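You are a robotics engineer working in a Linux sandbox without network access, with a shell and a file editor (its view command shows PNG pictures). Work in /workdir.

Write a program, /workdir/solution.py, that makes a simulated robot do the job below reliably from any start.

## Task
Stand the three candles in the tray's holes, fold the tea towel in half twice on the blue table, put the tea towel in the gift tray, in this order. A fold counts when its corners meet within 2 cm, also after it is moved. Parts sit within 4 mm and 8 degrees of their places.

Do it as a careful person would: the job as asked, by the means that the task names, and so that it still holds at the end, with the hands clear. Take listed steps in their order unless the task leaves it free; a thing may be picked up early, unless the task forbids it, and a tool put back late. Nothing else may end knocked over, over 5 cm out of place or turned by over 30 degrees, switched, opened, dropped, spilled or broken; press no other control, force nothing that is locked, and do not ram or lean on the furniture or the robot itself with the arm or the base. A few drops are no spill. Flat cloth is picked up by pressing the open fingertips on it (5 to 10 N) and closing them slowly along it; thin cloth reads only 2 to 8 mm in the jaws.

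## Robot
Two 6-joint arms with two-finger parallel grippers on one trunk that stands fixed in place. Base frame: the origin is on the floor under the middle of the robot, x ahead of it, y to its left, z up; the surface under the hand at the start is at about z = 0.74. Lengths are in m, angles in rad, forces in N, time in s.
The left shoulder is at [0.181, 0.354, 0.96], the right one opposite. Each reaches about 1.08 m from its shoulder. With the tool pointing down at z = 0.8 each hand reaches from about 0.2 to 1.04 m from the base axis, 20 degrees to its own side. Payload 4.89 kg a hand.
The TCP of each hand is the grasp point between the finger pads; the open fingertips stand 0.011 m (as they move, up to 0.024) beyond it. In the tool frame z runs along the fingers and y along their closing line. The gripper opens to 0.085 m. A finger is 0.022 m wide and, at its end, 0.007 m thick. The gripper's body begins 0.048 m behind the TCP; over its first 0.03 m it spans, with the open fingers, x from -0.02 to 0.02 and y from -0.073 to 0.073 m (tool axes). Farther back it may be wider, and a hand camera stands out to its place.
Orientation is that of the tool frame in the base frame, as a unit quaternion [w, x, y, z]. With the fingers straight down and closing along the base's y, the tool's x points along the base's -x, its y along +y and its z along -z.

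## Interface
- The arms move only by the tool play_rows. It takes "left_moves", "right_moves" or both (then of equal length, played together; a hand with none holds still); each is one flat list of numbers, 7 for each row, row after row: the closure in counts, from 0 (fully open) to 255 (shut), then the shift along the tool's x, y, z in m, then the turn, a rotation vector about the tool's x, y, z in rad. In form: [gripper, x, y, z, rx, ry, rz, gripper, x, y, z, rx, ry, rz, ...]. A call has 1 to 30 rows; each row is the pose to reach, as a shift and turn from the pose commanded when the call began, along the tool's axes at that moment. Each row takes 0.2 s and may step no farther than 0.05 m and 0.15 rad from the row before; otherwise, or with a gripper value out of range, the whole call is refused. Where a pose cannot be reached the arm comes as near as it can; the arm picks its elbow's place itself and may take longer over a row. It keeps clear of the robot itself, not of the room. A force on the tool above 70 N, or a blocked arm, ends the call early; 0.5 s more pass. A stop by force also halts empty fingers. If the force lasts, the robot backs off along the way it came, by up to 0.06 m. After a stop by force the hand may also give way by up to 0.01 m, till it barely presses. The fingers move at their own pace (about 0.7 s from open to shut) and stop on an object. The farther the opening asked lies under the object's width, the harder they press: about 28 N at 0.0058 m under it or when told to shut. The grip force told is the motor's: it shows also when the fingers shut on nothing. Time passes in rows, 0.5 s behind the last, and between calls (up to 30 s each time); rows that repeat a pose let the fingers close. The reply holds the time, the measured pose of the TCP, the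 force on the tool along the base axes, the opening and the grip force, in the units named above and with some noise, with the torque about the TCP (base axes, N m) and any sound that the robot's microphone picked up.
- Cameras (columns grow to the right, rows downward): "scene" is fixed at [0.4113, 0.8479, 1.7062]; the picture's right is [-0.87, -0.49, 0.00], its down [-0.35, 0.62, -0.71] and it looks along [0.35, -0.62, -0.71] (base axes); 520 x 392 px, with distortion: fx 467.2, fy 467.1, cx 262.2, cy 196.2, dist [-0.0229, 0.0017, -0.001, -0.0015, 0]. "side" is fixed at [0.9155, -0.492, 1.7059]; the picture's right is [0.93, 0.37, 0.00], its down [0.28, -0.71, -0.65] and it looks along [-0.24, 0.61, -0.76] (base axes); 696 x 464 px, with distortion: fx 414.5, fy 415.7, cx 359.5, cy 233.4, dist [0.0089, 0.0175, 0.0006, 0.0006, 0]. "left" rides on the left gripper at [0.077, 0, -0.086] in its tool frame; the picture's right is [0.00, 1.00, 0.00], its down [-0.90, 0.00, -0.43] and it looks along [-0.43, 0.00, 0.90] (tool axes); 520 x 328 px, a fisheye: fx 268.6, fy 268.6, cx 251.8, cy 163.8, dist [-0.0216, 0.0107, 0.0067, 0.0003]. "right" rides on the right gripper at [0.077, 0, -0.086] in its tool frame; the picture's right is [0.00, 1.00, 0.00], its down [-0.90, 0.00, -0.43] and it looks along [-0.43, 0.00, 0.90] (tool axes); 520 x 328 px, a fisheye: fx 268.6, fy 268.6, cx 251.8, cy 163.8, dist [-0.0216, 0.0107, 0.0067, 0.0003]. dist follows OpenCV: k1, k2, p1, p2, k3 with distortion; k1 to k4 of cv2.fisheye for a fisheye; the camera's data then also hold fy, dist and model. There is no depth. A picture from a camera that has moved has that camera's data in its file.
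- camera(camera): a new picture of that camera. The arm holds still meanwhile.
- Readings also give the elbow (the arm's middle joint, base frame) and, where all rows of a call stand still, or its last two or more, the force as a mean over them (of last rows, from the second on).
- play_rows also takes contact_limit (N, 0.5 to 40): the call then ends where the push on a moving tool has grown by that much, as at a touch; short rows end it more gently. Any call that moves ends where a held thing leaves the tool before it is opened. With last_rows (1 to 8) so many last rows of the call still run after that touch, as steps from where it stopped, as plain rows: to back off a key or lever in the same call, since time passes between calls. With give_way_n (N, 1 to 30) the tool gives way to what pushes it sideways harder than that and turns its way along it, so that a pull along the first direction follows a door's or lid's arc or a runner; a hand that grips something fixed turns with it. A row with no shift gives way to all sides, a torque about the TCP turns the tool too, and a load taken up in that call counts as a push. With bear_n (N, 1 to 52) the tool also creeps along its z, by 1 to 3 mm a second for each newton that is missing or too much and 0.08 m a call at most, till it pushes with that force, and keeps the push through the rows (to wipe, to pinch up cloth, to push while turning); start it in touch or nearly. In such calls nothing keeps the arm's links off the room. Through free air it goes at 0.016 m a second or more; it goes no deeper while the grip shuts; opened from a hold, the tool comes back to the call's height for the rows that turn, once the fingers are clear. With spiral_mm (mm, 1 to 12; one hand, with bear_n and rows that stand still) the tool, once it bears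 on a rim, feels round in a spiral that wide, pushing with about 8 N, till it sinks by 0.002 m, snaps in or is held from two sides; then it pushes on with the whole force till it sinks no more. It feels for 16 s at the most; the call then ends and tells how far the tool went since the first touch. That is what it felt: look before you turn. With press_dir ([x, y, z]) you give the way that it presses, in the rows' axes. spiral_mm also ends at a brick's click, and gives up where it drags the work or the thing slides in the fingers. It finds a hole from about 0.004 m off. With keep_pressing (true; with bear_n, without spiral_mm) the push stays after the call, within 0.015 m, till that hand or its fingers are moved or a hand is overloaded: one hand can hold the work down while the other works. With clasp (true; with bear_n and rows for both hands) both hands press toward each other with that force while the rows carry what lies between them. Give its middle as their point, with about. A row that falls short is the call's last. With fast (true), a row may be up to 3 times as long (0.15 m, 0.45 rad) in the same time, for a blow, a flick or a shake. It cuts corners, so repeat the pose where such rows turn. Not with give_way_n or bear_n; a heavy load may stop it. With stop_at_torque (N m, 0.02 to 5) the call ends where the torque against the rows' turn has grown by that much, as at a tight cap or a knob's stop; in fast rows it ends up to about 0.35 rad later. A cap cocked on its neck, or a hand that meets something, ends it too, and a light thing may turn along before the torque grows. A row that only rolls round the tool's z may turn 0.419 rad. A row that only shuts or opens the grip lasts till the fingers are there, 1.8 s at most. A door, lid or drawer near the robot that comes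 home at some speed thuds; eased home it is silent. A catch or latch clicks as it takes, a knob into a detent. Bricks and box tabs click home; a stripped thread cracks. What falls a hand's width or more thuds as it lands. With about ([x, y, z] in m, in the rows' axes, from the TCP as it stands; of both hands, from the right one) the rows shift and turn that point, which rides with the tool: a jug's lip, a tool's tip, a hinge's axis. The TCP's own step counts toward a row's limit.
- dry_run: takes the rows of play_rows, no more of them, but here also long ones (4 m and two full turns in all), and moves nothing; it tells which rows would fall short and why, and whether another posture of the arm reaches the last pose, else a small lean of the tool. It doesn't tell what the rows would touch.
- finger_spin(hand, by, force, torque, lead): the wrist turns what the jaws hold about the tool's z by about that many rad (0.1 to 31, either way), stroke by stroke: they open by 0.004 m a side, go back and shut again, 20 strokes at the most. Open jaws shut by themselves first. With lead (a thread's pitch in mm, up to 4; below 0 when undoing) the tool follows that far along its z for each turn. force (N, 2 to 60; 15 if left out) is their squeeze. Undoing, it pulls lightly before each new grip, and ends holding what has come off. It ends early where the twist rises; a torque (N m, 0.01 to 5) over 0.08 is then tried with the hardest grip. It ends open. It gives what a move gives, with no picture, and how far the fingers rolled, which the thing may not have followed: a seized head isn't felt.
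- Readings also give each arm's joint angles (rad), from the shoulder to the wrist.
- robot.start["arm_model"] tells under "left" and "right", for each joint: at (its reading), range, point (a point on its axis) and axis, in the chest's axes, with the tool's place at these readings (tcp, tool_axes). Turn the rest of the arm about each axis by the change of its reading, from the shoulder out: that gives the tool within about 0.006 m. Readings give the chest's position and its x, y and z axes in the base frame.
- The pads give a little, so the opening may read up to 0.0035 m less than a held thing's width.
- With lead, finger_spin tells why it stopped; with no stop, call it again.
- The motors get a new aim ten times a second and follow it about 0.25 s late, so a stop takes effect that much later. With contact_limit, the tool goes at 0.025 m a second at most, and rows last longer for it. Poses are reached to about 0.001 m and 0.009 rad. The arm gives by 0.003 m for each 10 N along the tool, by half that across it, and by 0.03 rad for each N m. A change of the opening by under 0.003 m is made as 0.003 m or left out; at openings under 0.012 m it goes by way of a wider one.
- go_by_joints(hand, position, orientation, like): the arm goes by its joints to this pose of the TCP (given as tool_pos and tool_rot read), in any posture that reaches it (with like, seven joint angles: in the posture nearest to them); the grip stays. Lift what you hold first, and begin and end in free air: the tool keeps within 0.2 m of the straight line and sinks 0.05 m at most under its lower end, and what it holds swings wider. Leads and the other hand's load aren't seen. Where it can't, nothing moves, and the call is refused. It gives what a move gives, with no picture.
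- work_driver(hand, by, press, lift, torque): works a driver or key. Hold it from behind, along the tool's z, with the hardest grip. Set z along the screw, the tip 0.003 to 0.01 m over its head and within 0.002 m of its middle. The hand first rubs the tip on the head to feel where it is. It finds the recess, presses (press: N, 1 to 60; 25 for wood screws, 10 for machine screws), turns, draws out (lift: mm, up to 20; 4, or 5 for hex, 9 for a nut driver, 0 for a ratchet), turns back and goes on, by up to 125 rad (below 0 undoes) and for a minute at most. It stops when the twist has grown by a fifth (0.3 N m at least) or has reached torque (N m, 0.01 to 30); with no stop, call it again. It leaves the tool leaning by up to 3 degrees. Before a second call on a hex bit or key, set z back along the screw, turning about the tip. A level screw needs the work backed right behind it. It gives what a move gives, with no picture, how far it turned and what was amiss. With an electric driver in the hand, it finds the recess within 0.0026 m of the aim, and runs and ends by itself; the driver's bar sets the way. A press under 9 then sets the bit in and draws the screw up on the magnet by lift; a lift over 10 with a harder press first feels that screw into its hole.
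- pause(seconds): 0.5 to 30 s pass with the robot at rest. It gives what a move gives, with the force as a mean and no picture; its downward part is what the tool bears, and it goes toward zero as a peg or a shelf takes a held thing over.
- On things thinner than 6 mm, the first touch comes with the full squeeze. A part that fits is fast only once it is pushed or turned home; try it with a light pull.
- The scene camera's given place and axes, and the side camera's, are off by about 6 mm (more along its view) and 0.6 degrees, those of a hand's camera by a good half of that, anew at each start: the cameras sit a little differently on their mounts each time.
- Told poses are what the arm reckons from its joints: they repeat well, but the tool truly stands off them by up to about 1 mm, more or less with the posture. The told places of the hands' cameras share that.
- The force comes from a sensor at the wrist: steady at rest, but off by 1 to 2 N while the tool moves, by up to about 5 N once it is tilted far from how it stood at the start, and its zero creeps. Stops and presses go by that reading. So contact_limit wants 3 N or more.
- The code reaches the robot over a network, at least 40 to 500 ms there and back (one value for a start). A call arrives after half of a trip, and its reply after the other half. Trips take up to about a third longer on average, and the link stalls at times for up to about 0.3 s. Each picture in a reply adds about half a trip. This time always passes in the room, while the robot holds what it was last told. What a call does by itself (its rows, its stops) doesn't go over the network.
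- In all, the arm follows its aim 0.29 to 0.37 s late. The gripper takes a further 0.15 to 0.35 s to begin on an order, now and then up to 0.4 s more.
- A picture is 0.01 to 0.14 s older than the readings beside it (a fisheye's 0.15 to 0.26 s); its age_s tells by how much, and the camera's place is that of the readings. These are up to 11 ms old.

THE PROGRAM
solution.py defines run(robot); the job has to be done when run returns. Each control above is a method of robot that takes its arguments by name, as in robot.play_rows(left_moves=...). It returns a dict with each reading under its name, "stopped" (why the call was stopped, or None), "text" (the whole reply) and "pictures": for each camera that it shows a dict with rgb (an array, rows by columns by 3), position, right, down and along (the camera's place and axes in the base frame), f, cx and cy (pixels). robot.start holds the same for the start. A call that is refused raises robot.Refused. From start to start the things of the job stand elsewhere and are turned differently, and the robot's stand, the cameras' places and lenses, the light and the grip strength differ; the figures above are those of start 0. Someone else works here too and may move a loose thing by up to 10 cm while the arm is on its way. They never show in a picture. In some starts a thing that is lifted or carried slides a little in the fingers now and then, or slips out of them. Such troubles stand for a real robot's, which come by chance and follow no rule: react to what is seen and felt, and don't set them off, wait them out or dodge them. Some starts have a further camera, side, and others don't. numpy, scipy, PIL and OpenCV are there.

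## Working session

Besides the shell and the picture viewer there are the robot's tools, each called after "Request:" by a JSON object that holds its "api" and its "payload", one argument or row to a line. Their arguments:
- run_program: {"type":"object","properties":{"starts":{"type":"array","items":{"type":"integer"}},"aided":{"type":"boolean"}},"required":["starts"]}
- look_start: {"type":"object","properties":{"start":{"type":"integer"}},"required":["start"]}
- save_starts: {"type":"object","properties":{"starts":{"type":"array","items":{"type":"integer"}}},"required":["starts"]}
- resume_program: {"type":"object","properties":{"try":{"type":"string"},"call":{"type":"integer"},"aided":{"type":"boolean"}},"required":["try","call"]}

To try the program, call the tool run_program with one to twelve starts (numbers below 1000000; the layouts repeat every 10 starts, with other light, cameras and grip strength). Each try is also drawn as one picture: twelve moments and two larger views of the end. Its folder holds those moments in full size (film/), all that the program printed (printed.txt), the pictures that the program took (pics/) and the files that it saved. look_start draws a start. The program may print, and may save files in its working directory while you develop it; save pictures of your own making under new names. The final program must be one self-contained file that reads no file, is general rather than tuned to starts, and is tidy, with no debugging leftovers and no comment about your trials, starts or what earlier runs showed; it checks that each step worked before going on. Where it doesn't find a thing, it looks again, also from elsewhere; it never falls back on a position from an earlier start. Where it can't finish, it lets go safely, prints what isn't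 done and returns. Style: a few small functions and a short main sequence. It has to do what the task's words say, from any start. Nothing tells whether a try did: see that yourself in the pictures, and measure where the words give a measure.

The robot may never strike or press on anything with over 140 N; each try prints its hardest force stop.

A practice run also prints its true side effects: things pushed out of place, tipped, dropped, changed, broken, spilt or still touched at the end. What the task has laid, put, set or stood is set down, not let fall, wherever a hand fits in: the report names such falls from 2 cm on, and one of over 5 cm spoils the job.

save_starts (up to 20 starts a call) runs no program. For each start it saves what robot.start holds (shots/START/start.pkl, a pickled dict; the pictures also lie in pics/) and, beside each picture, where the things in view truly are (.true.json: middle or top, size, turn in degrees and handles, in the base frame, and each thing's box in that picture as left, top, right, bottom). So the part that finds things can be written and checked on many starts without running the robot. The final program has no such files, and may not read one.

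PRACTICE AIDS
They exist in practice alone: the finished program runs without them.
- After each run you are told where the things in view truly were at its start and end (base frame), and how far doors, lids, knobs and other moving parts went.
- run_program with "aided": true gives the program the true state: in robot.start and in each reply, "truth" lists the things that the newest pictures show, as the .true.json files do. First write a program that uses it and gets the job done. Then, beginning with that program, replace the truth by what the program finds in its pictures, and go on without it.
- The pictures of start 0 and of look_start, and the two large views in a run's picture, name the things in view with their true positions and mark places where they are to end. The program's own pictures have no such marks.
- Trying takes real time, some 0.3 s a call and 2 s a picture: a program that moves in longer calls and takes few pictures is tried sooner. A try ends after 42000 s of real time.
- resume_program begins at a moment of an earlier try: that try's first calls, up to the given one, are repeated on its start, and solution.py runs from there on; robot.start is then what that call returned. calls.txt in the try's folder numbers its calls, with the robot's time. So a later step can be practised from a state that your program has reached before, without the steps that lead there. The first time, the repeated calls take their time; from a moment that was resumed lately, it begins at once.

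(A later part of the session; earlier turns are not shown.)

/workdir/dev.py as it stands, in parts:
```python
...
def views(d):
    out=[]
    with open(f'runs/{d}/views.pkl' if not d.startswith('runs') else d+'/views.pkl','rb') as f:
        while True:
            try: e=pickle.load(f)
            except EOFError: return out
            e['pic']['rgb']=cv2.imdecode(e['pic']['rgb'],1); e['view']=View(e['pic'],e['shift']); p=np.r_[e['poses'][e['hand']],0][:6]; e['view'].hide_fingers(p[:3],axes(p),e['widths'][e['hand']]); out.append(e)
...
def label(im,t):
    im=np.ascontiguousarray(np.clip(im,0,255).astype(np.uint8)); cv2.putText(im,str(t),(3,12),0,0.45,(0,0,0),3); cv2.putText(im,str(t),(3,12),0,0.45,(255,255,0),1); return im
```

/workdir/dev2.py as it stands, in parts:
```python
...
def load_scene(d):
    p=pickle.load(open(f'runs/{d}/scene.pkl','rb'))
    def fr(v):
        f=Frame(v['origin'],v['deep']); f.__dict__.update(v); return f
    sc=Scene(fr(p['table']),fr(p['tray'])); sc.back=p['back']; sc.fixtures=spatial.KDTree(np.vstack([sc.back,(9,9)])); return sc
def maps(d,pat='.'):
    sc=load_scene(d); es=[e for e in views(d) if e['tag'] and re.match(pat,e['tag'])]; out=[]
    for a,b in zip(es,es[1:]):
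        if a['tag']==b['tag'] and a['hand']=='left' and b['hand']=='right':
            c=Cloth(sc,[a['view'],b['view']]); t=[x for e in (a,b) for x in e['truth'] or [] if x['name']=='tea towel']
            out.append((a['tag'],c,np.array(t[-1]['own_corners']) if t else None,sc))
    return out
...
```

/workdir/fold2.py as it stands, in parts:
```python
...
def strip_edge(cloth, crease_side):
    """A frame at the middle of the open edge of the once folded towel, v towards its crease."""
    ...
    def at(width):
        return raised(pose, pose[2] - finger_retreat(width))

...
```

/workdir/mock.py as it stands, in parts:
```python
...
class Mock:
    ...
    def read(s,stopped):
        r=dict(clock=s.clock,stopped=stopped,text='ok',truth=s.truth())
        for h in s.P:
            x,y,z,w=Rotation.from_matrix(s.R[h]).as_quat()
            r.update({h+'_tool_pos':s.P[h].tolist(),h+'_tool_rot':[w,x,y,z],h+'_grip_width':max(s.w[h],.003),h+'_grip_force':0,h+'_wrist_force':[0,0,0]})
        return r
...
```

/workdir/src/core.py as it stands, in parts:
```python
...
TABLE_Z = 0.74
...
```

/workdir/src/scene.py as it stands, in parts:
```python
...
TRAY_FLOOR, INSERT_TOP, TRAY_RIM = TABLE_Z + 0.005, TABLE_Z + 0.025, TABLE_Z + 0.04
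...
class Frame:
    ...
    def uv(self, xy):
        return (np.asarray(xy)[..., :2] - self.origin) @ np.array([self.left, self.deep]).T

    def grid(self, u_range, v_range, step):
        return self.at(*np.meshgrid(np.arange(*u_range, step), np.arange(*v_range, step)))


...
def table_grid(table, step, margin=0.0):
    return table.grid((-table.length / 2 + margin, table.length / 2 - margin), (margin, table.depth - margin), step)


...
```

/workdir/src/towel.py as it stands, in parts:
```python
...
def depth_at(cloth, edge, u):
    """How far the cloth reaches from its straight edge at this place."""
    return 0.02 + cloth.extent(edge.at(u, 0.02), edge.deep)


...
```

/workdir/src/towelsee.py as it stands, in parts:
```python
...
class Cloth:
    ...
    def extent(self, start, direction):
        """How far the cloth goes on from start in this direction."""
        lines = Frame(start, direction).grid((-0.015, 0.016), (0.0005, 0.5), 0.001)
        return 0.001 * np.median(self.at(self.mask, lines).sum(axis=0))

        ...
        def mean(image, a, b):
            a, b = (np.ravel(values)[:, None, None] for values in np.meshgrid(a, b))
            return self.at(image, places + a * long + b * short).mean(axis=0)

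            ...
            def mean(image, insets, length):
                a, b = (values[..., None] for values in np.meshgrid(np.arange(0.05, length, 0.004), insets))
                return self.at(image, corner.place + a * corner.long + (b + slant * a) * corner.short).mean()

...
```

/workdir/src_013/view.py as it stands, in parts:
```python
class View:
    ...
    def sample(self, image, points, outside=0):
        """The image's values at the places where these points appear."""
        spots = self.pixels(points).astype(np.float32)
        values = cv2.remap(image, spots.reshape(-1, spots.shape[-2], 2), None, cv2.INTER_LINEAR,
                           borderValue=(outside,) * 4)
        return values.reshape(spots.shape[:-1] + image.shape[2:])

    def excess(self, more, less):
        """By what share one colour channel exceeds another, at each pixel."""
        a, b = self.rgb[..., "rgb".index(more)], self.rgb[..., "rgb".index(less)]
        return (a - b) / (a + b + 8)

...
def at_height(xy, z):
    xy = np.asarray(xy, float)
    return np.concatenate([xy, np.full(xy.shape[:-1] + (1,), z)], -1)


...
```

```bash
cd /workdir && grep -h -B1 "STRIP" runs/013_*/log.txt | cut -c1-260; cat dev.py dev2.py | head -120
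```

```text
#218 [2643s clk 443.5] == strip: [[246, 2, 2], [-242, 4, 2], [-244, 7, 0], [244, 10, 0]] open 0.51 top 0.753 pairs [4, 8, 486, 488, 488, 490]
#218 [2643s clk 443.5] STRIP depths [176, 175, 173, 177, 180] length 0.496 corners [1.0, 1.0, 0.97, 0.94]
--
#177 [3672s clk 408.3] == strip: [[242, 1, 0], [-238, 8, 2], [-228, 8, 0], [211, 152, 2]] open 0.48 top 0.763 pairs [10, 154, 463, 470, 472, 480]
#177 [3672s clk 408.3] STRIP depths [178, 175, 175, 167, 168] length 0.485 corners [0.97, 0.85, 0.81, 0.78]
--
#122 [1974s clk 273.7] == strip: [[248, 7, 1], [-238, 5, 3], [-247, 8, 0], [242, 14, 0]] open 0.5 top 0.752 pairs [9, 10, 480, 486, 489, 495]
#122 [1974s clk 273.7] STRIP depths [178, 176, 174, 176, 180] length 0.496 corners [1.0, 0.99, 0.98, 0.77]
--
#168 [2652s clk 377.7] == strip: [[249, 7, 0], [-242, 4, 1], [-245, 2, 2], [240, 3, 1]] open 0.5 top 0.751 pairs [4, 10, 482, 485, 491, 494]
#168 [2652s clk 377.7] STRIP depths [178, 174, 169, 170, 178] length 0.492 corners [0.98, 0.97, 0.94, 0.77]
--
#121 [1937s clk 276.6] == strip: [[244, 8, 0], [-245, 6, 0], [-246, 5, 1], [238, 5, 6]] open 0.5 top 0.752 pairs [2, 9, 483, 484, 489, 490]
#121 [1937s clk 276.6] STRIP depths [178, 175, 172, 174, 176] length 0.496 corners [1.0, 0.99, 0.98, 0.79]
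--
#156 [2832s clk 340.3] == strip: [[246, -7, 2], [-237, -11, 3], [-247, -7, 0], [245, -7, 0]] open 0.52 top 0.754 pairs [2, 11, 482, 483, 492, 493]
#156 [2832s clk 340.3] STRIP depths [167, 163, 161, 163, 166] length 0.494 corners [1.0, 0.97, 0.9, 0.87]
--
#199 [3875s clk 457.6] == strip: [[246, 4, 0], [-244, 9, 0], [-248, 2, 1], [243, 3, 4]] open 0.5 top 0.752 pairs [5, 8, 487, 490, 491, 494]
#199 [3875s clk 457.6] STRIP depths [182, 178, 171, 172, 179] length 0.496 corners [1.0, 0.99, 0.98, 0.81]
--
#142 [2318s clk 357.4] == strip: [[245, -19, 4], [-242, -12, 3], [-248, -5, 0], [241, -19, 0]] open 0.51 top 0.755 pairs [6, 10, 483, 487, 489, 493]
#142 [2318s clk 357.4] STRIP depths [165, 161, 157, 157, 157] length 0.494 corners [1.0, 1.0, 1.0, 0.98]
import glob, json, pickle, os, sys
for f in ("core","view","scene"):
    exec(open(f"/workdir/src/{f}.py").read())
from PIL import Image
def grid(ims, cols, out="pics/m.png"):
    h=max(i.shape[0] for i in ims); w=max(i.shape[1] for i in ims)
    W=np.zeros((h*((len(ims)+cols-1)//cols), w*cols,3),np.uint8)
    for k,i in enumerate(ims):
        i=np.clip(i,0,255).astype(np.uint8)
        if i.ndim==2: i=np.dstack([i]*3)
        W[h*(k//cols):h*(k//cols)+i.shape[0], w*(k%cols):w*(k%cols)+i.shape[1]]=i
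    Image.fromarray(W).save(out)
def logs(pat):
    return {d.split('start')[-1]: pickle.load(open(d+'/log.pkl','rb')) for d in sorted(glob.glob(f'runs/{pat}'), key=lambda d:int(d.split('start')[-1].split('_')[0])) if os.path.exists(d+'/log.pkl')}
def views(d):
    out=[]
    with open(f'runs/{d}/views.pkl' if not d.startswith('runs') else d+'/views.pkl','rb') as f:
        while True:
            try: e=pickle.load(f)
            except EOFError: return out
            e['pic']['rgb']=cv2.imdecode(e['pic']['rgb'],1); e['view']=View(e['pic'],e['shift']); p=np.r_[e['poses'][e['hand']],0][:6]; e['view'].hide_fingers(p[:3],axes(p),e['widths'][e['hand']]); out.append(e)
def true_table(es):
    t=[x for e in es for x in (e['truth'] or []) if x['name']=='blue table'][0]; d=towards(np.radians(t['yaw']+90))
    T=Frame(np.array(t['top'][:2])-0.34*d,d); T.length=1.3; T.depth=.7; return T
def label(im,t):
    im=np.ascontiguousarray(np.clip(im,0,255).astype(np.uint8)); cv2.putText(im,str(t),(3,12),0,0.45,(0,0,0),3); cv2.putText(im,str(t),(3,12),0,0.45,(255,255,0),1); return im
exec(open("/workdir/dev.py").read()); exec(open("/workdir/src/candles.py").read()); exec(open("/workdir/src/towelsee.py").read())
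def load_scene(d):
    p=pickle.load(open(f'runs/{d}/scene.pkl','rb'))
    def fr(v):
        f=Frame(v['origin'],v['deep']); f.__dict__.update(v); return f
    sc=Scene(fr(p['table']),fr(p['tray'])); sc.back=p['back']; sc.fixtures=spatial.KDTree(np.vstack([sc.back,(9,9)])); return sc
def maps(d,pat='.'):
    sc=load_scene(d); es=[e for e in views(d) if e['tag'] and re.match(pat,e['tag'])]; out=[]
    for a,b in zip(es,es[1:]):
        if a['tag']==b['tag'] and a['hand']=='left' and b['hand']=='right':
            c=Cloth(sc,[a['view'],b['view']]); t=[x for e in (a,b) for x in e['truth'] or [] if x['name']=='tea towel']
            out.append((a['tag'],c,np.array(t[-1]['own_corners']) if t else None,sc))
    return out
def draw(c,tc,sc,txt,u0=170):
    im=np.ascontiguousarray(np.clip(c.rgb,0,255).astype(np.uint8))
    if tc is not None:
        for k,p in enumerate(tc):
            q=np.unravel_index(np.linalg.norm(c.grid-p[:2],axis=-1).argmin(),c.mask.shape); cv2.circle(im,(int(q[1]),int(q[0])),4,[(255,0,0),(0,255,0),(0,0,255),(0,0,0)][k],1)
    return label(im[::-1,:u0:-1][40:],txt)
```

```bash
cd /workdir && for r in 014 015 016; do echo $r; cat runs/${r}_*/log.txt | cut -c1-250; done; cat t21.py
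```

```text
014
#0 [0s clk 278.7] resumed 013_start79:121
#4 [101s clk 289.9] pinched 0.055 r:[0.77  0.187 0.767 0.012 0.102 0.003] w=0.0036 F=[-0.5 -0.8  8.5]
#6 [129s clk 291.2] == pinched: [[236, 27, 0], [-234, 26, 0], [-237, 25, 1], [231, 23, 6]] open 0.48 top 0.764 pairs [3, 9, 465, 468, 470, 473]
#9 [158s clk 294.3] == ridge: [[236, 27, 0], [-234, 26, 0], [-237, 25, 1], [231, 23, 6]] open 0.48 top 0.767 pairs [3, 9, 465, 468, 470, 473]
#12 [208s clk 300.9] clasped 0.05 r:[ 0.707  0.187  0.77   0.012 -0.002  0.004] w=0.0033 F=[0.1 0.1 0.6]
#13 [215s clk 300.9] == clasp: [[233, 26, 0], [-234, 26, 0], [-235, 25, 1], [227, 23, 7]] open 0.47 top 0.772 pairs [2, 10, 461, 462, 467, 468]
#13 [215s clk 300.9] fold2 [-0.05  0.26] 0 room 0.034 reach 0.062 apart 1.00 edge True
#14 [289s clk 305.7] lifted r:[0.526 0.024 1.03  1.571 0.004 0.001] w=0.0033 F=[0.4 0.1 0.1]
#15 [363s clk 310.6] laid r:[0.841 0.025 0.774 1.569 0.003 0.003] w=0.0036 F=[-1.6  0.3  3.7]
#16 [370s clk 310.6] == laid2: [[-85, -227, 3], [-77, -231, 0], [-87, -219, 0], [-85, -225, 9]] open 0.25 top 0.772 pairs [6, 9, 9, 11, 13, 16]
#20 [405s clk 316.7] packet 0.257 0.185 lengths [215, 252, 254] widths [149, 180, 178]
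#20 [405s clk 316.7] == box: [[-85, -247, 3], [-77, -250, 0], [-87, -239, 0], [-85, -245, 9]] open 0.25 top 0.762 pairs [6, 9, 9, 11, 13, 15]
#22 [428s clk 322.6] down at 0.0026 r:[0.854 0.016 0.762 1.531 0.    0.055] w=0.0555 F=[-0.1 -0.3  1.7]
#23 [432s clk 322.6] == sc: [[-85, -247, 3], [-77, -250, 0], [-87, -239, 0], [-85, -245, 9]] open 0.25 top 0.762 pairs [6, 9, 9, 11, 13, 15]
#24 [462s clk 324.9] step 0.04 -0.003 r:[ 0.846  0.016  0.764  1.53  -0.     0.072] w=0.0396 F=[ 0.6 -0.7  2.4]
#25 [468s clk 324.9] == sc: [[-85, -246, 3], [-76, -249, 0], [-87, -237, 0], [-85, -243, 9]] open 0.25 top 0.762 pairs [7, 10, 10, 11, 14, 16]
#26 [495s clk 327.1] step 0.033 0.001 r:[ 0.84   0.015  0.767  1.531  0.005 -0.03 ] w=0.0327 F=[-0.5  0.6  2.6]
#27 [500s clk 327.1] == sc: [[-85, -246, 3], [-76, -249, 0], [-87, -237, 0], [-85, -243, 9]] open 0.25 top 0.762 pairs [7, 10, 10, 11, 14, 16]
#28 [529s clk 329.4] step 0.027 0.004 r:[ 0.835  0.016  0.77   1.531 -0.001 -0.152] w=0.0252 F=[-0.4 -0.2  3.4]
#29 [534s clk 329.4] == sc: [[-84, -245, 3], [-76, -249, 0], [-86, -237, 0], [-85, -243, 9]] open 0.25 top 0.762 pairs [6, 9, 9, 11, 14, 16]
#30 [565s clk 331.7] step 0.02 0.005 r:[ 0.83   0.016  0.77   1.529  0.002 -0.252] w=0.0192 F=[0.8 0.6 4.8]
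#31 [570s clk 331.7] == sc: [[-84, -245, 4], [-76, -249, 0], [-86, -237, 0], [-85, -243, 9]] open 0.25 top 0.765 pairs [5, 9, 10, 11, 14, 16]
#32 [597s clk 334.0] step 0.012 0.002 r:[ 0.827  0.017  0.769  1.528  0.001 -0.178] w=0.0096 F=[1.9 0.1 5.8]
#33 [602s clk 334.0] == sc: [[-84, -246, 4], [-76, -249, 0], [-87, -237, 0], [-85, -244, 9]] open 0.24 top 0.782 pairs [5, 9, 10, 12, 14, 16]
015
#0 [0s clk 275.6] resumed 013_start76:122
#4 [51s clk 285.5] pinched 0.055 r:[ 0.77  -0.012  0.766 -0.006  0.006  0.004] w=0.0043 F=[ 0.3 -0.3  9.1]
#6 [67s clk 286.7] == pinched: [[240, 27, 1], [-233, 50, 3], [-242, 54, 0], [234, 32, 0]] open 0.48 top 0.767 pairs [8, 10, 467, 473, 476, 483]
#9 [95s clk 289.8] == ridge: [[240, 27, 1], [-234, 50, 3], [-242, 54, 0], [234, 32, 0]] open 0.48 top 0.765 pairs [8, 9, 468, 474, 476, 483]
#12 [218s clk 300.9] clasped 0.05 r:[ 0.705 -0.011  0.769 -0.012  0.006  0.002] w=0.0036 F=[0.3 0.2 0.5]
#13 [223s clk 300.9] == clasp: [[218, 24, 1], [-218, 47, 3], [-232, 51, 0], [217, 28, 0]] open 0.44 top 0.784 pairs [4, 15, 435, 436, 449, 451]
#13 [223s clk 300.9] fold2 [-0.05  0.26] 0 room 0.034 reach 0.141 apart 1.00 edge True
#14 [285s clk 305.6] lifted r:[ 0.525 -0.17   1.028  1.569 -0.003 -0.008] w=0.0036 F=[ 0.2  0.3 -1.1]
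#15 [351s clk 311.1] laid r:[ 0.839 -0.169  0.772  1.574  0.006  0.003] w=0.0036 F=[-0.8 -0.1  2.3]
#16 [355s clk 311.1] == laid2: [[-66, -218, 3], [-62, -215, 0], [-63, -235, 0], [-56, -233, 5]] open 0.24 top 0.787 pairs [6, 9, 18, 18, 20, 20]
#20 [386s clk 317.8] packet 0.263 0.181 lengths [236, 259, 253] widths [178, 179, 178]
#20 [386s clk 317.8] == box: [[-88, -240, 3], [-84, -236, 0], [-87, -256, 0], [-80, -255, 5]] open 0.26 top 0.77 pairs [6, 9, 17, 17, 20, 20]
#22 [402s clk 323.5] down at 0.0027 r:[ 0.859 -0.173  0.762  1.458  0.001  0.061] w=0.0552 F=[ 0.3 -0.1  0.8]
#23 [407s clk 323.5] == sc: [[-88, -240, 3], [-84, -236, 0], [-87, -256, 0], [-80, -255, 5]] open 0.26 top 0.77 pairs [6, 9, 17, 17, 20, 20]
#24 [430s clk 325.8] step 0.04 -0.003 r:[ 0.853 -0.173  0.765  1.466  0.003  0.072] w=0.0405 F=[1.  0.  0.6]
#25 [434s clk 325.8] == sc: [[-89, -237, 3], [-84, -234, 0], [-87, -254, 0], [-80, -253, 5]] open 0.26 top 0.77 pairs [7, 9, 18, 19, 20, 20]
#26 [450s clk 327.3] step 0.033 0.001 r:[ 0.848 -0.172  0.767  1.463  0.002 -0.031] w=0.0336 F=[ 0.4 -0.5  1.9]
#27 [453s clk 327.3] == sc: [[-89, -237, 3], [-83, -233, 0], [-87, -253, 0], [-80, -253, 5]] open 0.26 top 0.77 pairs [7, 9, 17, 19, 20, 21]
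#28 [479s clk 329.6] step 0.027 0.004 r:[ 0.841 -0.171  0.769  1.466  0.001 -0.149] w=0.0256 F=[ 0.4 -0.4  2.3]
#29 [485s clk 329.6] == sc: [[-89, -236, 3], [-83, -233, 0], [-87, -253, 0], [-79, -252, 5]] open 0.26 top 0.77 pairs [7, 9, 18, 19, 20, 20]
#30 [515s clk 331.8] step 0.02 0.005 r:[ 0.835 -0.17   0.77   1.466  0.003 -0.254] w=0.0196 F=[1.2 0.6 3.2]
#31 [519s clk 331.8] == sc: [[-89, -236, 3], [-83, -233, 0], [-87, -253, 0], [-79, -252, 5]] open 0.25 top 0.77 pairs [7, 9, 18, 19, 20, 20]
#32 [540s clk 334.0] step 0.012 0.002 r:[ 0.833 -0.171  0.769  1.459 -0.002 -0.17 ] w=0.0140 F=[2.  0.1 3.2]
#33 [543s clk 334.0] == sc: [[-89, -237, 3], [-83, -233, 0], [-87, -253, 0], [-80, -253, 5]] open 0.25 top 0.77 pairs [7, 9, 17, 19, 20, 21]
016
#0 [0s clk 275.6] resumed 013_start76:122
#4 [39s clk 285.5] pinched 0.055 r:[ 0.77  -0.012  0.766 -0.006  0.004  0.002] w=0.0036 F=[ 0.2 -0.4  9. ]
#8 [63s clk 289.4] == ridge: [[240, 27, 1], [-234, 50, 3], [-242, 53, 0], [234, 32, 0]] open 0.48 top 0.764 pairs [8, 9, 468, 474, 476, 483]
#10 [79s clk 293.6] clasped 0.04 r:[ 0.703 -0.011  0.774 -0.008 -0.002 -0.   ] w=0.0032 F=[ 0.5 -0.3  0. ]
#11 [81s clk 293.6] == clasp: [[236, 25, 1], [-233, 49, 3], [-241, 53, 0], [231, 30, 0]] open 0.47 top 0.768 pairs [7, 9, 464, 469, 472, 478]
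#12 [114s clk 298.1] lifted r:[ 0.508 -0.208  1.034  1.578 -0.008  0.003] w=0.0032 F=[ 0.7  0.2 -0.4]
#13 [146s clk 301.9] laid r:[ 0.835 -0.206  0.778  1.571  0.007  0.004] w=0.0032 F=[-2.8 -0.9  9.2]
#17 [180s clk 309.6] packet lengths [262, 259, 256] widths [184, 186, 192]
#17 [180s clk 309.6] == box: [[-87, -246, 0], [-66, -241, 0], [-74, -246, 2], [-60, -253, 5]] open 0.27 top 0.761 pairs [9, 13, 14, 16, 21, 29]
#19 [196s clk 316.2] down -0.0004 reach 0.096 r:[ 0.848 -0.206  0.762  1.585  0.002  0.064] w=0.0524 F=[ 0.3 -0.5  1.1]
#20 [231s clk 319.4] scooped r:[ 0.818 -0.206  0.774  1.589 -0.001 -0.136] w=0.0048 F=[ 1.8 -1.  10. ]
#21 [235s clk 319.4] == scooped: [[-89, -235, 0], [-69, -229, 0], [-77, -235, 2], [-63, -241, 5]] open 0.25 top 0.781 pairs [10, 12, 14, 16, 21, 27]
#22 [284s clk 323.7] lifted r:[ 0.532 -0.465  1.069  1.574  0.     0.011] w=0.0043 F=[ 1.  -0.6 -0.7]
#23 [289s clk 323.7] == hung3: [[-63, -327, 78], [-52, -295, 71], [-45, -313, 66], [-36, -330, 70]] open 0.06 top 1.063 pairs [20, 20, 26, 28, 35, 38]
#24 [367s clk 329.3] laid r:[ 0.873 -0.465  0.781  1.574 -0.004  0.001] w=0.0048 F=[-1.7 -1.9  7.6]
#28 [425s clk 337.1] == tray 0.06: [[-79, -210, 7], [-74, -212, 5], [-76, -213, 7], [-62, -212, 10]] open 0.26 top 0.767 pairs [3, 4, 6, 13, 14, 17]
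exec(open('dev2.py').read())
ims=[];a=[];b=[]
for d in ['016_start76']+[f'013_start{s}' for s in (82,78,80,90,75,79)]:
    sc=load_scene(d)
    for e in [e for e in views(d) if e['tag']=='tray'][:1]:
        v=e['view']; tray=find_tray(v,sc.table) or sc.tray
        g=at_height(tray.grid((-0.13,0.13),(-0.35,0.0),0.0012),TRAY_FLOOR+0.004)
        rgb=v.sample(v.rgb,g); ims.append(label(rgb[::-1,::-1],d[9:]))
        a.append(v.sample(v.excess('g','b'),g)[::-1,::-1]*600+50); b.append(v.sample(v.excess('r','b'),g)[::-1,::-1]*600+50)
grid(ims+a,7)
```

```bash
cd /workdir && cat > t23.py <<'EOF'
exec(open('dev2.py').read()); exec(open('src/towel.py').read()); exec(open('fold2.py').read())
ims=[]
for s in (75,76,79,80,90,74,78,82):
    d=f'013_start{s}'
    if not os.path.exists(f'runs/{d}/scene.pkl'): continue
    for tag,c,tc,sc in maps(d,'strip'):
        mid=(tc[0,:2]+tc[1,:2])/2
        side=c.points.mean(0)-mid
        edge=strip_edge(c,side)
        g=edge.grid((-0.27,0.27),(-0.02,0.2),0.001)
        rgb=np.dstack([c.at(c.rgb[...,k],g) for k in range(3)])
        depths=[round(1000*depth_at(c,edge,u)) for u in (-0.21,-0.15,-0.07,0,0.07,0.15,0.21)]
        print(s,depths,round(2*c.extent(edge.at(0,0.05),edge.left),3),np.round(1000*edge.uv(tc)).astype(int).tolist())
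        ims.append(label(rgb[::-1,::-1],s))
grid(ims,2)
EOF
python3 t23.py
```

```text
75 [178, 175, 173, 175, 171, 167, 168] 0.485 [[242, 1], [-238, 8], [-228, 8], [211, 152]]
76 [178, 176, 175, 174, 173, 176, 180] 0.496 [[248, 7], [-238, 5], [-247, 8], [242, 14]]
79 [178, 175, 175, 172, 173, 174, 176] 0.496 [[244, 8], [-245, 6], [-246, 5], [238, 5]]
80 [167, 163, 160, 161, 161, 163, 166] 0.494 [[246, -7], [-237, -11], [-247, -7], [245, -7]]
90 [165, 161, 155, 157, 156, 157, 157] 0.494 [[245, -19], [-242, -12], [-248, -5], [241, -19]]
74 [176, 175, 172, 173, 174, 177, 180] 0.496 [[246, 2], [-242, 4], [-244, 7], [244, 10]]
78 [178, 174, 173, 169, 167, 170, 178] 0.492 [[249, 7], [-242, 4], [-245, 2], [240, 3]]
82 [182, 178, 175, 171, 171, 172, 179] 0.496 [[246, 4], [-244, 9], [-248, 2], [243, 3]]
```

View /workdir/pics/m.png

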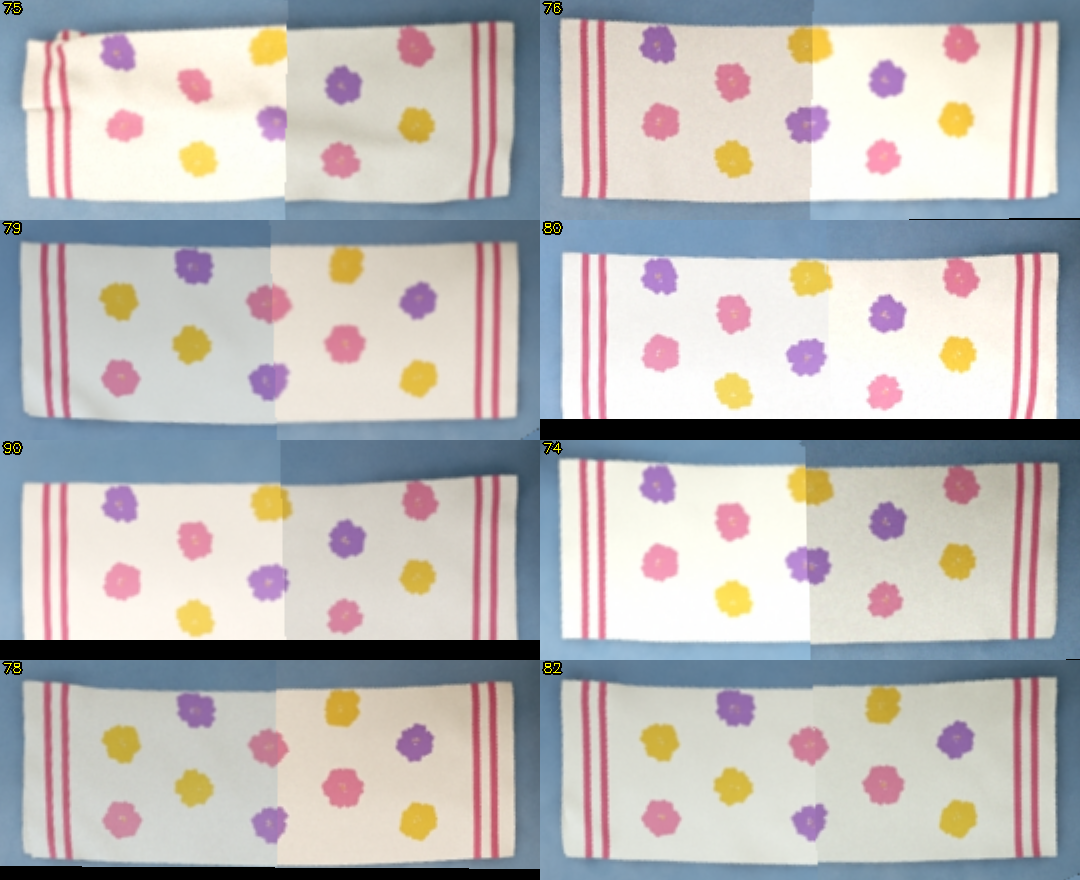

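```bash
cd /workdir && grep -E "== (box|scooped|tray|again|laid3)|clasped 0.05|VARIANT|packet " runs/013_*/log.txt | cut -c10-230
```

```text
start74/log.txt:#218 [2644s clk 443.5] !VARIANT 0.03 0.012 [0.11 0.06]
start74/log.txt:#246 [3245s clk 500.3] packet 0.257 0.180 lengths [257, 256, 252] widths [178, 178, 178]
start74/log.txt:#246 [3245s clk 500.3] == box: [[-86, -122, 5], [-81, -116, 0], [-84, -119, 2], [-83, -122, 4]] open 0.26 top 0.758 pairs [3, 4, 5, 5, 7, 9]
start74/log.txt:#250 [3281s clk 508.9] == scooped: [[-86, -122, 5], [-81, -116, 0], [-84, -119, 2], [-83, -122, 4]] open 0.26 top 0.758 pairs [3, 4, 5, 5, 7, 9]
start74/log.txt:#256 [3330s clk 520.5] == laid3: [[212, -208, 5], [217, -202, 0], [214, -205, 2], [215, -208, 4]] open 0.26 top 0.758 pairs [3, 4, 5, 5, 7, 9]
start74/log.txt:#260 [3352s clk 528.0] == tray 0.11: [[212, -208, 5], [217, -202, 0], [214, -205, 2], [215, -208, 4]] open 0.26 top 0.758 pairs [3, 4, 5, 5, 7, 9]
start74/log.txt:#264 [3380s clk 538.1] clasped 0.05 r:[ 0.956 -0.376  0.779  1.574  0.55   0.005] w=0.0000 F=[ 0.8 -0.2  1.3]
start74/log.txt:#265 [3382s clk 538.1] == again: [[212, -303, 5], [217, -297, 0], [214, -300, 2], [215, -303, 4]] open 0.26 top 0.758 pairs [3, 4, 5, 5, 7, 9]
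start74/log.txt:#272 [3441s clk 553.4] == laid3: [[212, -208, 5], [217, -202, 0], [214, -205, 2], [215, -208, 4]] open 0.26 top 0.758 pairs [3, 4, 5, 5, 7, 9]
start74/log.txt:#276 [3468s clk 561.1] == tray 0.06: [[212, -208, 5], [217, -202, 0], [214, -205, 2], [215, -208, 4]] open 0.26 top 0.758 pairs [3, 4, 5, 5, 7, 9]
start75/log.txt:#177 [3672s clk 408.3] !VARIANT 0.03 0.012 [0.06 0.11]
start75/log.txt:#205 [4083s clk 456.1] packet 0.264 0.184 lengths [239, 262, 256] widths [184, 176, 174]
start75/log.txt:#205 [4083s clk 456.1] == box: [[-92, -106, 3], [-80, -102, 0], [-85, -104, 1], [6, -112, 9]] open 0.26 top 0.775 pairs [5, 7, 13, 86, 91, 98]
start75/log.txt:#209 [4150s clk 466.6] == scooped: [[-91, -101, 3], [-78, -96, 0], [-83, -100, 1], [7, -104, 8]] open 0.23 top 0.779 pairs [6, 8, 14, 86, 90, 98]
start75/log.txt:#215 [4247s clk 476.9] == laid3: [[-97, -198, 7], [-91, -205, 5], [-105, -192, 6], [-8, -210, 11]] open 0.25 top 0.799 pairs [9, 10, 19, 83, 90, 99]
start75/log.txt:#219 [4290s clk 484.7] == tray 0.06: [[-97, -197, 7], [-90, -204, 5], [-104, -191, 6], [-8, -209, 10]] open 0.27 top 0.781 pairs [9, 10, 19, 82, 90, 98]
start75/log.txt:#223 [4356s clk 498.3] clasped 0.05 r:[ 0.862 -0.362  0.781  1.571  0.001  0.001] w=0.0032 F=[-0.2  0.6  0. ]
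start75/log.txt:#224 [4358s clk 498.3] == again: [[-97, -292, 7], [-90, -301, 5], [-104, -288, 6], [-8, -304, 10]] open 0.26 top 0.783 pairs [8, 12, 19, 82, 90, 97]
start75/log.txt:#231 [4458s clk 511.2] == laid3: [[-79, -203, 5], [-59, -226, 28], [-115, -194, 9], [-5, -209, 14]] open 0.26 top 0.783 pairs [37, 38, 58, 67, 75, 111]
start75/log.txt:#235 [4499s clk 518.7] == tray 0.11: [[-79, -202, 5], [-59, -226, 27], [-114, -193, 10], [-5, -208, 13]] open 0.27 top 0.78 pairs [36, 38, 59, 66, 75, 110]
start76/log.txt:#122 [1974s clk 273.7] !VARIANT 0.08 0.0 [0.06 0.11]
start76/log.txt:#150 [2567s clk 323.3] packet 0.261 0.182 lengths [255, 257, 200] widths [177, 176, 147]
start76/log.txt:#150 [2567s clk 323.3] == box: [[-83, -122, 4], [-77, -99, 0], [-82, -119, 0], [-74, -120, 4]] open 0.24 top 0.79 pairs [5, 9, 10, 21, 22, 24]
start76/log.txt:#154 [2675s clk 332.7] == scooped: [[-73, -130, 4], [-69, -107, 0], [-73, -126, 0], [-64, -128, 4]] open 0.22 top 0.781 pairs [6, 9, 10, 20, 22, 25]
start76/log.txt:#161 [2730s clk 344.8] == laid3: [[234, -248, 4], [237, -224, 0], [234, -244, 0], [242, -245, 4]] open 0.24 top 0.791 pairs [6, 9, 9, 20, 22, 25]
start76/log.txt:#165 [2748s clk 351.5] == tray 0.06: [[234, -248, 4], [237, -224, 0], [234, -244, 0], [242, -245, 4]] open 0.24 top 0.791 pairs [6, 9, 9, 20, 22, 25]
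start76/log.txt:#169 [2775s clk 361.5] clasped 0.05 r:[ 0.86  -0.464  0.779  1.568  0.004  0.001] w=0.0000 F=[ 0.3 -0.3  0. ]
start76/log.txt:#170 [2776s clk 361.5] == again: [[234, -343, 4], [237, -319, 0], [234, -339, 0], [242, -340, 4]] open 0.24 top 0.791 pairs [6, 9, 9, 20, 22, 25]
start76/log.txt:#177 [2831s clk 375.4] == laid3: [[234, -248, 4], [237, -224, 0], [234, -244, 0], [242, -245, 4]] open 0.24 top 0.791 pairs [6, 9, 9, 20, 22, 25]
start76/log.txt:#181 [2851s clk 382.1] == tray 0.11: [[234, -248, 4], [237, -224, 0], [234, -244, 0], [242, -245, 4]] open 0.24 top 0.791 pairs [6, 9, 9, 20, 22, 25]
start78/log.txt:#168 [2652s clk 377.7] !VARIANT 0.08 0.0 [0.06 0.11]
start78/log.txt:#196 [3181s clk 426.9] packet 0.277 0.181 lengths [275, 276, 268] widths [179, 178, 178]
start78/log.txt:#196 [3181s clk 426.9] == box: [[-82, -138, 0], [-87, -97, 1], [-83, -94, 0], [-87, -119, 1]] open 0.28 top 0.758 pairs [5, 20, 22, 26, 41, 44]
start78/log.txt:#200 [3261s clk 435.3] == scooped: [[-90, -144, 0], [-94, -103, 1], [-90, -101, 0], [-95, -125, 1]] open 0.25 top 0.773 pairs [5, 19, 22, 25, 41, 43]
start78/log.txt:#206 [3435s clk 446.0] == laid3: [[-90, -215, 5], [-98, -181, 5], [-91, -193, 5], [-92, -199, 7]] open 0.24 top 0.8 pairs [6, 14, 16, 19, 22, 35]
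start78/log.txt:#210 [3506s clk 454.0] == tray 0.06: [[-89, -211, 5], [-97, -178, 5], [-90, -190, 5], [-91, -196, 7]] open 0.26 top 0.775 pairs [6, 14, 15, 19, 21, 34]
start78/log.txt:#214 [3578s clk 462.9] clasped 0.05 r:[ 0.912 -0.275  0.782  1.569  0.556  0.003] w=0.0027 F=[ 0.9 -1.2  0.4]
start78/log.txt:#215 [3581s clk 462.9] == again: [[-87, -307, 5], [-97, -273, 5], [-90, -285, 5], [-91, -276, 10]] open 0.25 top 0.787 pairs [8, 10, 14, 22, 32, 35]
start78/log.txt:#222 [3761s clk 476.1] == laid3: [[-97, -213, 5], [-79, -209, 7], [-85, -227, 7], [-70, -190, 10]] open 0.25 top 0.783 pairs [19, 19, 19, 21, 36, 40]
start78/log.txt:#226 [3821s clk 483.6] == tray 0.11: [[-96, -212, 5], [-78, -208, 7], [-85, -225, 7], [-70, -189, 10]] open 0.26 top 0.779 pairs [17, 18, 19, 21, 35, 39]
start79/log.txt:#121 [1937s clk 276.6] !VARIANT 0.03 0.012 [0.06 0.11]
start79/log.txt:#149 [2451s clk 325.2] packet 0.258 0.190 lengths [256, 256, 252] widths [192, 183, 180]
start79/log.txt:#149 [2451s clk 325.2] == box: [[-76, -123, 3], [-92, -113, 8], [-91, -114, 0], [-75, -122, 10]] open 0.26 top 0.758 pairs [7, 8, 18, 19, 20, 20]
start79/log.txt:#153 [2555s clk 334.9] == scooped: [[-75, -127, 3], [-91, -119, 8], [-90, -120, 0], [-75, -123, 11]] open 0.24 top 0.769 pairs [8, 9, 17, 17, 19, 19]
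start79/log.txt:#160 [2623s clk 347.1] == laid3: [[226, -222, 3], [209, -214, 8], [211, -215, 0], [226, -218, 11]] open 0.26 top 0.764 pairs [8, 9, 17, 18, 19, 19]
start79/log.txt:#164 [2646s clk 354.3] == tray 0.06: [[226, -222, 3], [209, -214, 8], [211, -215, 0], [226, -218, 11]] open 0.26 top 0.764 pairs [8, 9, 17, 18, 19, 19]
start79/log.txt:#168 [2674s clk 364.4] clasped 0.05 r:[ 0.86  -0.268  0.779  1.566  0.197 -0.001] w=0.0000 F=[-0.1  0.1  0.1]
start79/log.txt:#169 [2676s clk 364.4] == again: [[226, -317, 3], [209, -309, 8], [211, -310, 0], [226, -313, 11]] open 0.26 top 0.764 pairs [8, 9, 17, 18, 19, 19]
start79/log.txt:#176 [2727s clk 378.4] == laid3: [[226, -222, 3], [209, -214, 8], [211, -215, 0], [226, -218, 11]] open 0.26 top 0.764 pairs [8, 9, 17, 18, 19, 19]
start79/log.txt:#180 [2747s clk 385.6] == tray 0.11: [[226, -222, 3], [209, -214, 8], [211, -215, 0], [226, -218, 11]] open 0.26 top 0.764 pairs [8, 9, 17, 18, 19, 19]
start80/log.txt:#156 [2832s clk 340.3] !VARIANT 0.08 0.0 [0.11 0.06]
start80/log.txt:#184 [3439s clk 389.4] packet 0.271 0.186 lengths [267, 270, 268] widths [185, 180, 177]
start80/log.txt:#184 [3439s clk 389.4] == box: [[-92, -116, 0], [-78, -98, 0], [-83, -98, 1], [-72, -136, 1]] open 0.29 top 0.761 pairs [5, 20, 22, 28, 38, 39]
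start80/log.txt:#188 [3517s clk 398.5] == scooped: [[-98, -107, 0], [-82, -96, 0], [-87, -96, 1], [-76, -133, 1]] open 0.25 top 0.77 pairs [5, 16, 20, 34, 38, 39]
start80/log.txt:#194 [3700s clk 408.8] == laid3: [[-86, -211, 5], [-50, -215, 5], [-91, -195, 5], [-64, -225, 25]] open 0.25 top 0.782 pairs [17, 26, 33, 36, 45, 46]
start80/log.txt:#198 [3747s clk 415.2] == tray 0.11: [[-86, -211, 5], [-50, -216, 5], [-91, -195, 5], [-64, -225, 24]] open 0.27 top 0.775 pairs [17, 25, 32, 36, 45, 46]
start80/log.txt:#202 [3934s clk 433.7] clasped 0.05 r:[ 0.908 -0.225  0.779  1.573  0.404 -0.003] w=0.0072 F=[ 1.1  0.5 -0.3]
start80/log.txt:#203 [3937s clk 433.7] == again: [[-86, -306, 5], [-50, -310, 5], [-91, -290, 5], [-64, -320, 24]] open 0.26 top 0.775 pairs [17, 26, 32, 36, 45, 46]
start80/log.txt:#210 [4090s clk 446.3] == laid3: [[-95, -202, 5], [-74, -226, 15], [-111, -186, 18], [-80, -225, 22]] open 0.25 top 0.778 pairs [9, 26, 32, 33, 50, 55]
start80/log.txt:#214 [4123s clk 452.8] == tray 0.06: [[-95, -202, 5], [-74, -226, 15], [-111, -186, 17], [-80, -225, 22]] open 0.26 top 0.777 pairs [9, 26, 32, 33, 50, 55]
start82/log.txt:#199 [3875s clk 457.6] !VARIANT 0.08 0.012 [0.06 0.11]
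start82/log.txt:#227 [4176s clk 501.4] packet 0.253 0.183 lengths [248, 250, 248] widths [180, 178, 183]
start82/log.txt:#227 [4176s clk 501.4] == box: [[-85, -121, 1], [-82, -115, 1], [-90, -115, 0], [-85, -122, 5]] open 0.24 top 0.769 pairs [4, 7, 8, 8, 9, 10]
start82/log.txt:#231 [4223s clk 510.1] == scooped: [[-85, -118, 1], [-82, -111, 2], [-90, -112, 0], [-84, -119, 5]] open 0.23 top 0.773 pairs [4, 8, 8, 8, 9, 10]
start82/log.txt:#237 [4310s clk 521.1] == laid3: [[-77, -212, 8], [-80, -211, 7], [-80, -214, 5], [-76, -212, 13]] open 0.24 top 0.779 pairs [3, 4, 5, 5, 7, 9]
start82/log.txt:#241 [4342s clk 527.5] == tray 0.06: [[-77, -212, 8], [-80, -211, 7], [-80, -214, 5], [-76, -212, 13]] open 0.25 top 0.776 pairs [3, 4, 5, 5, 7, 9]
start82/log.txt:#245 [4431s clk 541.6] clasped 0.05 r:[ 0.863 -0.367  0.78   1.56  -0.008 -0.011] w=0.0072 F=[0.6 0.1 2.7]
start82/log.txt:#246 [4433s clk 541.6] == again: [[-78, -310, 8], [-80, -310, 7], [-81, -312, 5], [-76, -311, 12]] open 0.24 top 0.776 pairs [2, 3, 5, 5, 6, 9]
start82/log.txt:#253 [4567s clk 554.2] == laid3: [[-71, -208, 8], [-59, -218, 9], [-69, -228, 24], [-82, -206, 11]] open 0.23 top 0.781 pairs [12, 15, 21, 26, 26, 29]
start82/log.txt:#257 [4609s clk 562.0] == tray 0.11: [[-71, -204, 7], [-59, -214, 7], [-69, -228, 18], [-82, -202, 11]] open 0.25 top 0.777 pairs [12, 15, 21, 26, 26, 30]
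start90/log.txt:#142 [2318s clk 357.4] !VARIANT 0.03 0.012 [0.11 0.06]
start90/log.txt:#170 [2858s clk 415.7] packet 0.269 0.180 lengths [269, 260, 234] widths [173, 170, 180]
start90/log.txt:#170 [2858s clk 415.7] == box: [[-83, -108, 9], [-84, -111, 0], [-78, -134, 0], [-83, -106, 3]] open 0.24 top 0.787 pairs [6, 6, 10, 23, 27, 28]
start90/log.txt:#174 [2969s clk 426.2] == scooped: [[-82, -103, 9], [-84, -106, 0], [-77, -129, 1], [-81, -101, 3]] open 0.23 top 0.778 pairs [6, 6, 10, 23, 27, 28]
start90/log.txt:#180 [3187s clk 438.8] == laid3: [[-82, -193, 13], [-64, -228, 9], [-73, -228, 21], [-75, -194, 9]] open 0.24 top 0.789 pairs [8, 15, 36, 36, 37, 40]
start90/log.txt:#184 [3260s clk 447.8] == tray 0.11: [[-82, -192, 13], [-64, -227, 7], [-73, -228, 20], [-75, -193, 9]] open 0.26 top 0.78 pairs [8, 16, 36, 37, 38, 40]
start90/log.txt:#188 [3386s clk 465.3] clasped 0.05 r:[ 0.911 -0.224  0.78   1.568  0.452 -0.001] w=0.0000 F=[1.4 0.  0.6]
start90/log.txt:#189 [3389s clk 465.3] == again: [[-82, -288, 13], [-65, -322, 7], [-73, -323, 20], [-75, -289, 9]] open 0.26 top 0.782 pairs [8, 15, 35, 36, 37, 38]
start90/log.txt:#196 [3447s clk 481.5] == laid3: [[-82, -193, 13], [-65, -227, 7], [-73, -228, 20], [-75, -194, 9]] open 0.26 top 0.782 pairs [8, 15, 35, 36, 37, 38]
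start90/log.txt:#200 [3492s clk 490.1] == tray 0.06: [[-82, -188, 14], [-65, -227, 7], [-73, -228, 20], [-75, -194, 9]] open 0.26 top 0.785 pairs [10, 15, 35, 36, 41, 43]
```

```bash
cd /workdir && python3 t21.py
```

```text
(no output)
```

View /workdir/pics/m.png

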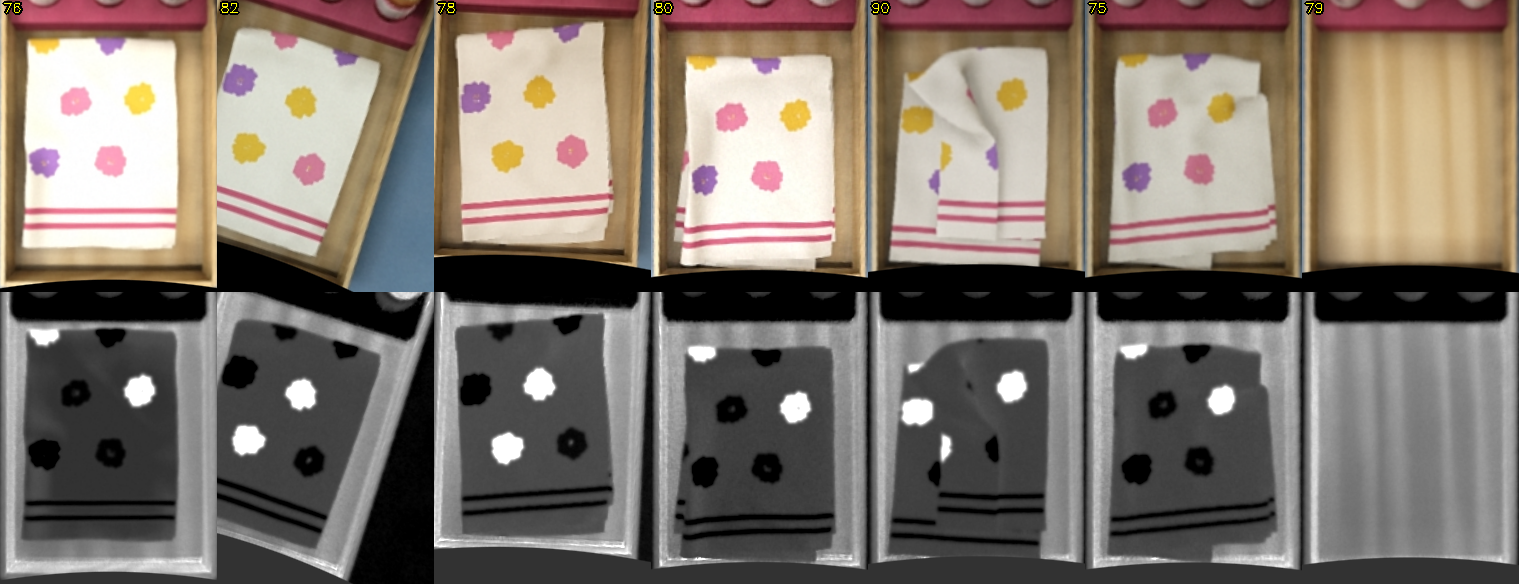

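```bash
cd /workdir && cat > t24.py <<'EOF'
exec(open('dev2.py').read())
for d in sorted(glob.glob('runs/013_*'))+['runs/016_start76']:
    d=d[5:]
    if not os.path.exists(f'runs/{d}/scene.pkl'): continue
    sc=load_scene(d); es=views(d)
    for e in [e for e in es if e['tag']=='s1' and e['hand']=='right'][:1]+[e for e in es if e['tag']=='tray'][:1]:
        v=e['view']
        pts=at_height(table_grid(sc.table,0.005,0.012),TABLE_Z)
        ok=v.sample(v.clear,pts)>0.9
        rb,gb=v.sample(v.excess('r','b'),pts),v.sample(v.excess('g','b'),pts)
        bare=(rb<-0.08)&ok
        g=at_height(sc.tray.grid((-0.105,0.105),(-0.32,-0.05),0.003),TRAY_FLOOR)
        y=v.sample(v.excess('g','b'),g)-np.median(gb[bare]); w=v.sample(v.excess('r','b'),g)-np.median(rb[bare])
        cl=(rb>-0.03)&ok&(sc.table.uv(pts)[...,0]>-0.15)&(sc.table.uv(pts)[...,1]<0.5)
        print(d,e['tag'],'table gb %.3f n=%d'%(np.median(gb[bare]),bare.sum()),'floor',np.round(np.percentile(y,[1,10,30,50,70,90,99]),2),'cloth on table',np.round(np.percentile(gb[cl]-np.median(gb[bare]),[20,50,80]),2) if cl.sum()>100 else '')
EOF
python3 t24.py
```

```text
013_start74 s1 table gb -0.084 n=22191 floor [0.22 0.23 0.24 0.25 0.27 0.28 0.33] cloth on table [0.09 0.11 0.13]
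013_start74 tray table gb -0.082 n=14571 floor [0.19 0.2  0.22 0.23 0.24 0.26 0.29] cloth on table [0.09 0.11 0.11]
013_start75 s1 table gb -0.077 n=22242 floor [0.22 0.23 0.24 0.25 0.26 0.27 0.3 ] cloth on table [0.09 0.11 0.12]
013_start75 tray table gb -0.076 n=16124 floor [-0.14  0.05  0.1   0.11  0.12  0.25  0.55] cloth on table 
013_start76 s1 table gb -0.078 n=21406 floor [0.22 0.23 0.24 0.25 0.26 0.27 0.3 ] cloth on table [0.08 0.11 0.11]
013_start76 tray table gb -0.076 n=13129 floor [0.19 0.2  0.21 0.22 0.23 0.25 0.28] cloth on table [0.08 0.08 0.12]
013_start77 s1 table gb -0.062 n=22768 floor [0.22 0.23 0.24 0.25 0.26 0.28 0.32] cloth on table [0.08 0.11 0.12]
013_start78 s1 table gb -0.060 n=23377 floor [0.21 0.22 0.23 0.24 0.26 0.27 0.33] cloth on table [0.08 0.1  0.12]
013_start78 tray table gb -0.058 n=15934 floor [-0.15  0.05  0.1   0.1   0.11  0.24  0.56] cloth on table 
013_start79 s1 table gb -0.077 n=20140 floor [0.21 0.22 0.23 0.24 0.25 0.27 0.3 ] cloth on table [0.08 0.1  0.11]
013_start79 tray table gb -0.075 n=12476 floor [0.18 0.19 0.21 0.22 0.23 0.25 0.27] cloth on table [0.09 0.1  0.1 ]
013_start80 s1 table gb -0.085 n=21680 floor [0.08 0.22 0.23 0.24 0.26 0.27 0.3 ] cloth on table [0.08 0.08 0.1 ]
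013_start80 tray table gb -0.082 n=15968 floor [-0.15  0.04  0.1   0.11  0.12  0.24  0.55] cloth on table 
013_start81 s1 table gb -0.094 n=21286 floor [0.19 0.2  0.21 0.22 0.24 0.25 0.27] cloth on table [0.09 0.09 0.1 ]
013_start82 s1 table gb -0.079 n=22396 floor [0.21 0.22 0.23 0.24 0.26 0.27 0.32] cloth on table [0.09 0.1  0.11]
013_start82 tray table gb -0.076 n=14724 floor [-0.14  0.06  0.1   0.1   0.12  0.25  0.56] cloth on table 
013_start83 s1 table gb -0.069 n=22369 floor [0.21 0.22 0.23 0.24 0.26 0.27 0.32] cloth on table [0.08 0.1  0.11]
013_start90 s1 table gb -0.086 n=22161 floor [0.09 0.22 0.23 0.24 0.26 0.27 0.3 ] cloth on table [0.09 0.11 0.11]
013_start90 tray table gb -0.083 n=15023 floor [-0.02  0.09  0.11  0.11  0.12  0.25  0.57] cloth on table 
013_start91 s1 table gb -0.070 n=22314 floor [0.21 0.21 0.23 0.24 0.25 0.27 0.3 ] cloth on table [0.07 0.09 0.1 ]
016_start76 tray table gb -0.068 n=9706 floor [-0.15  0.04  0.07  0.08  0.1   0.23  0.54] cloth on table 
```

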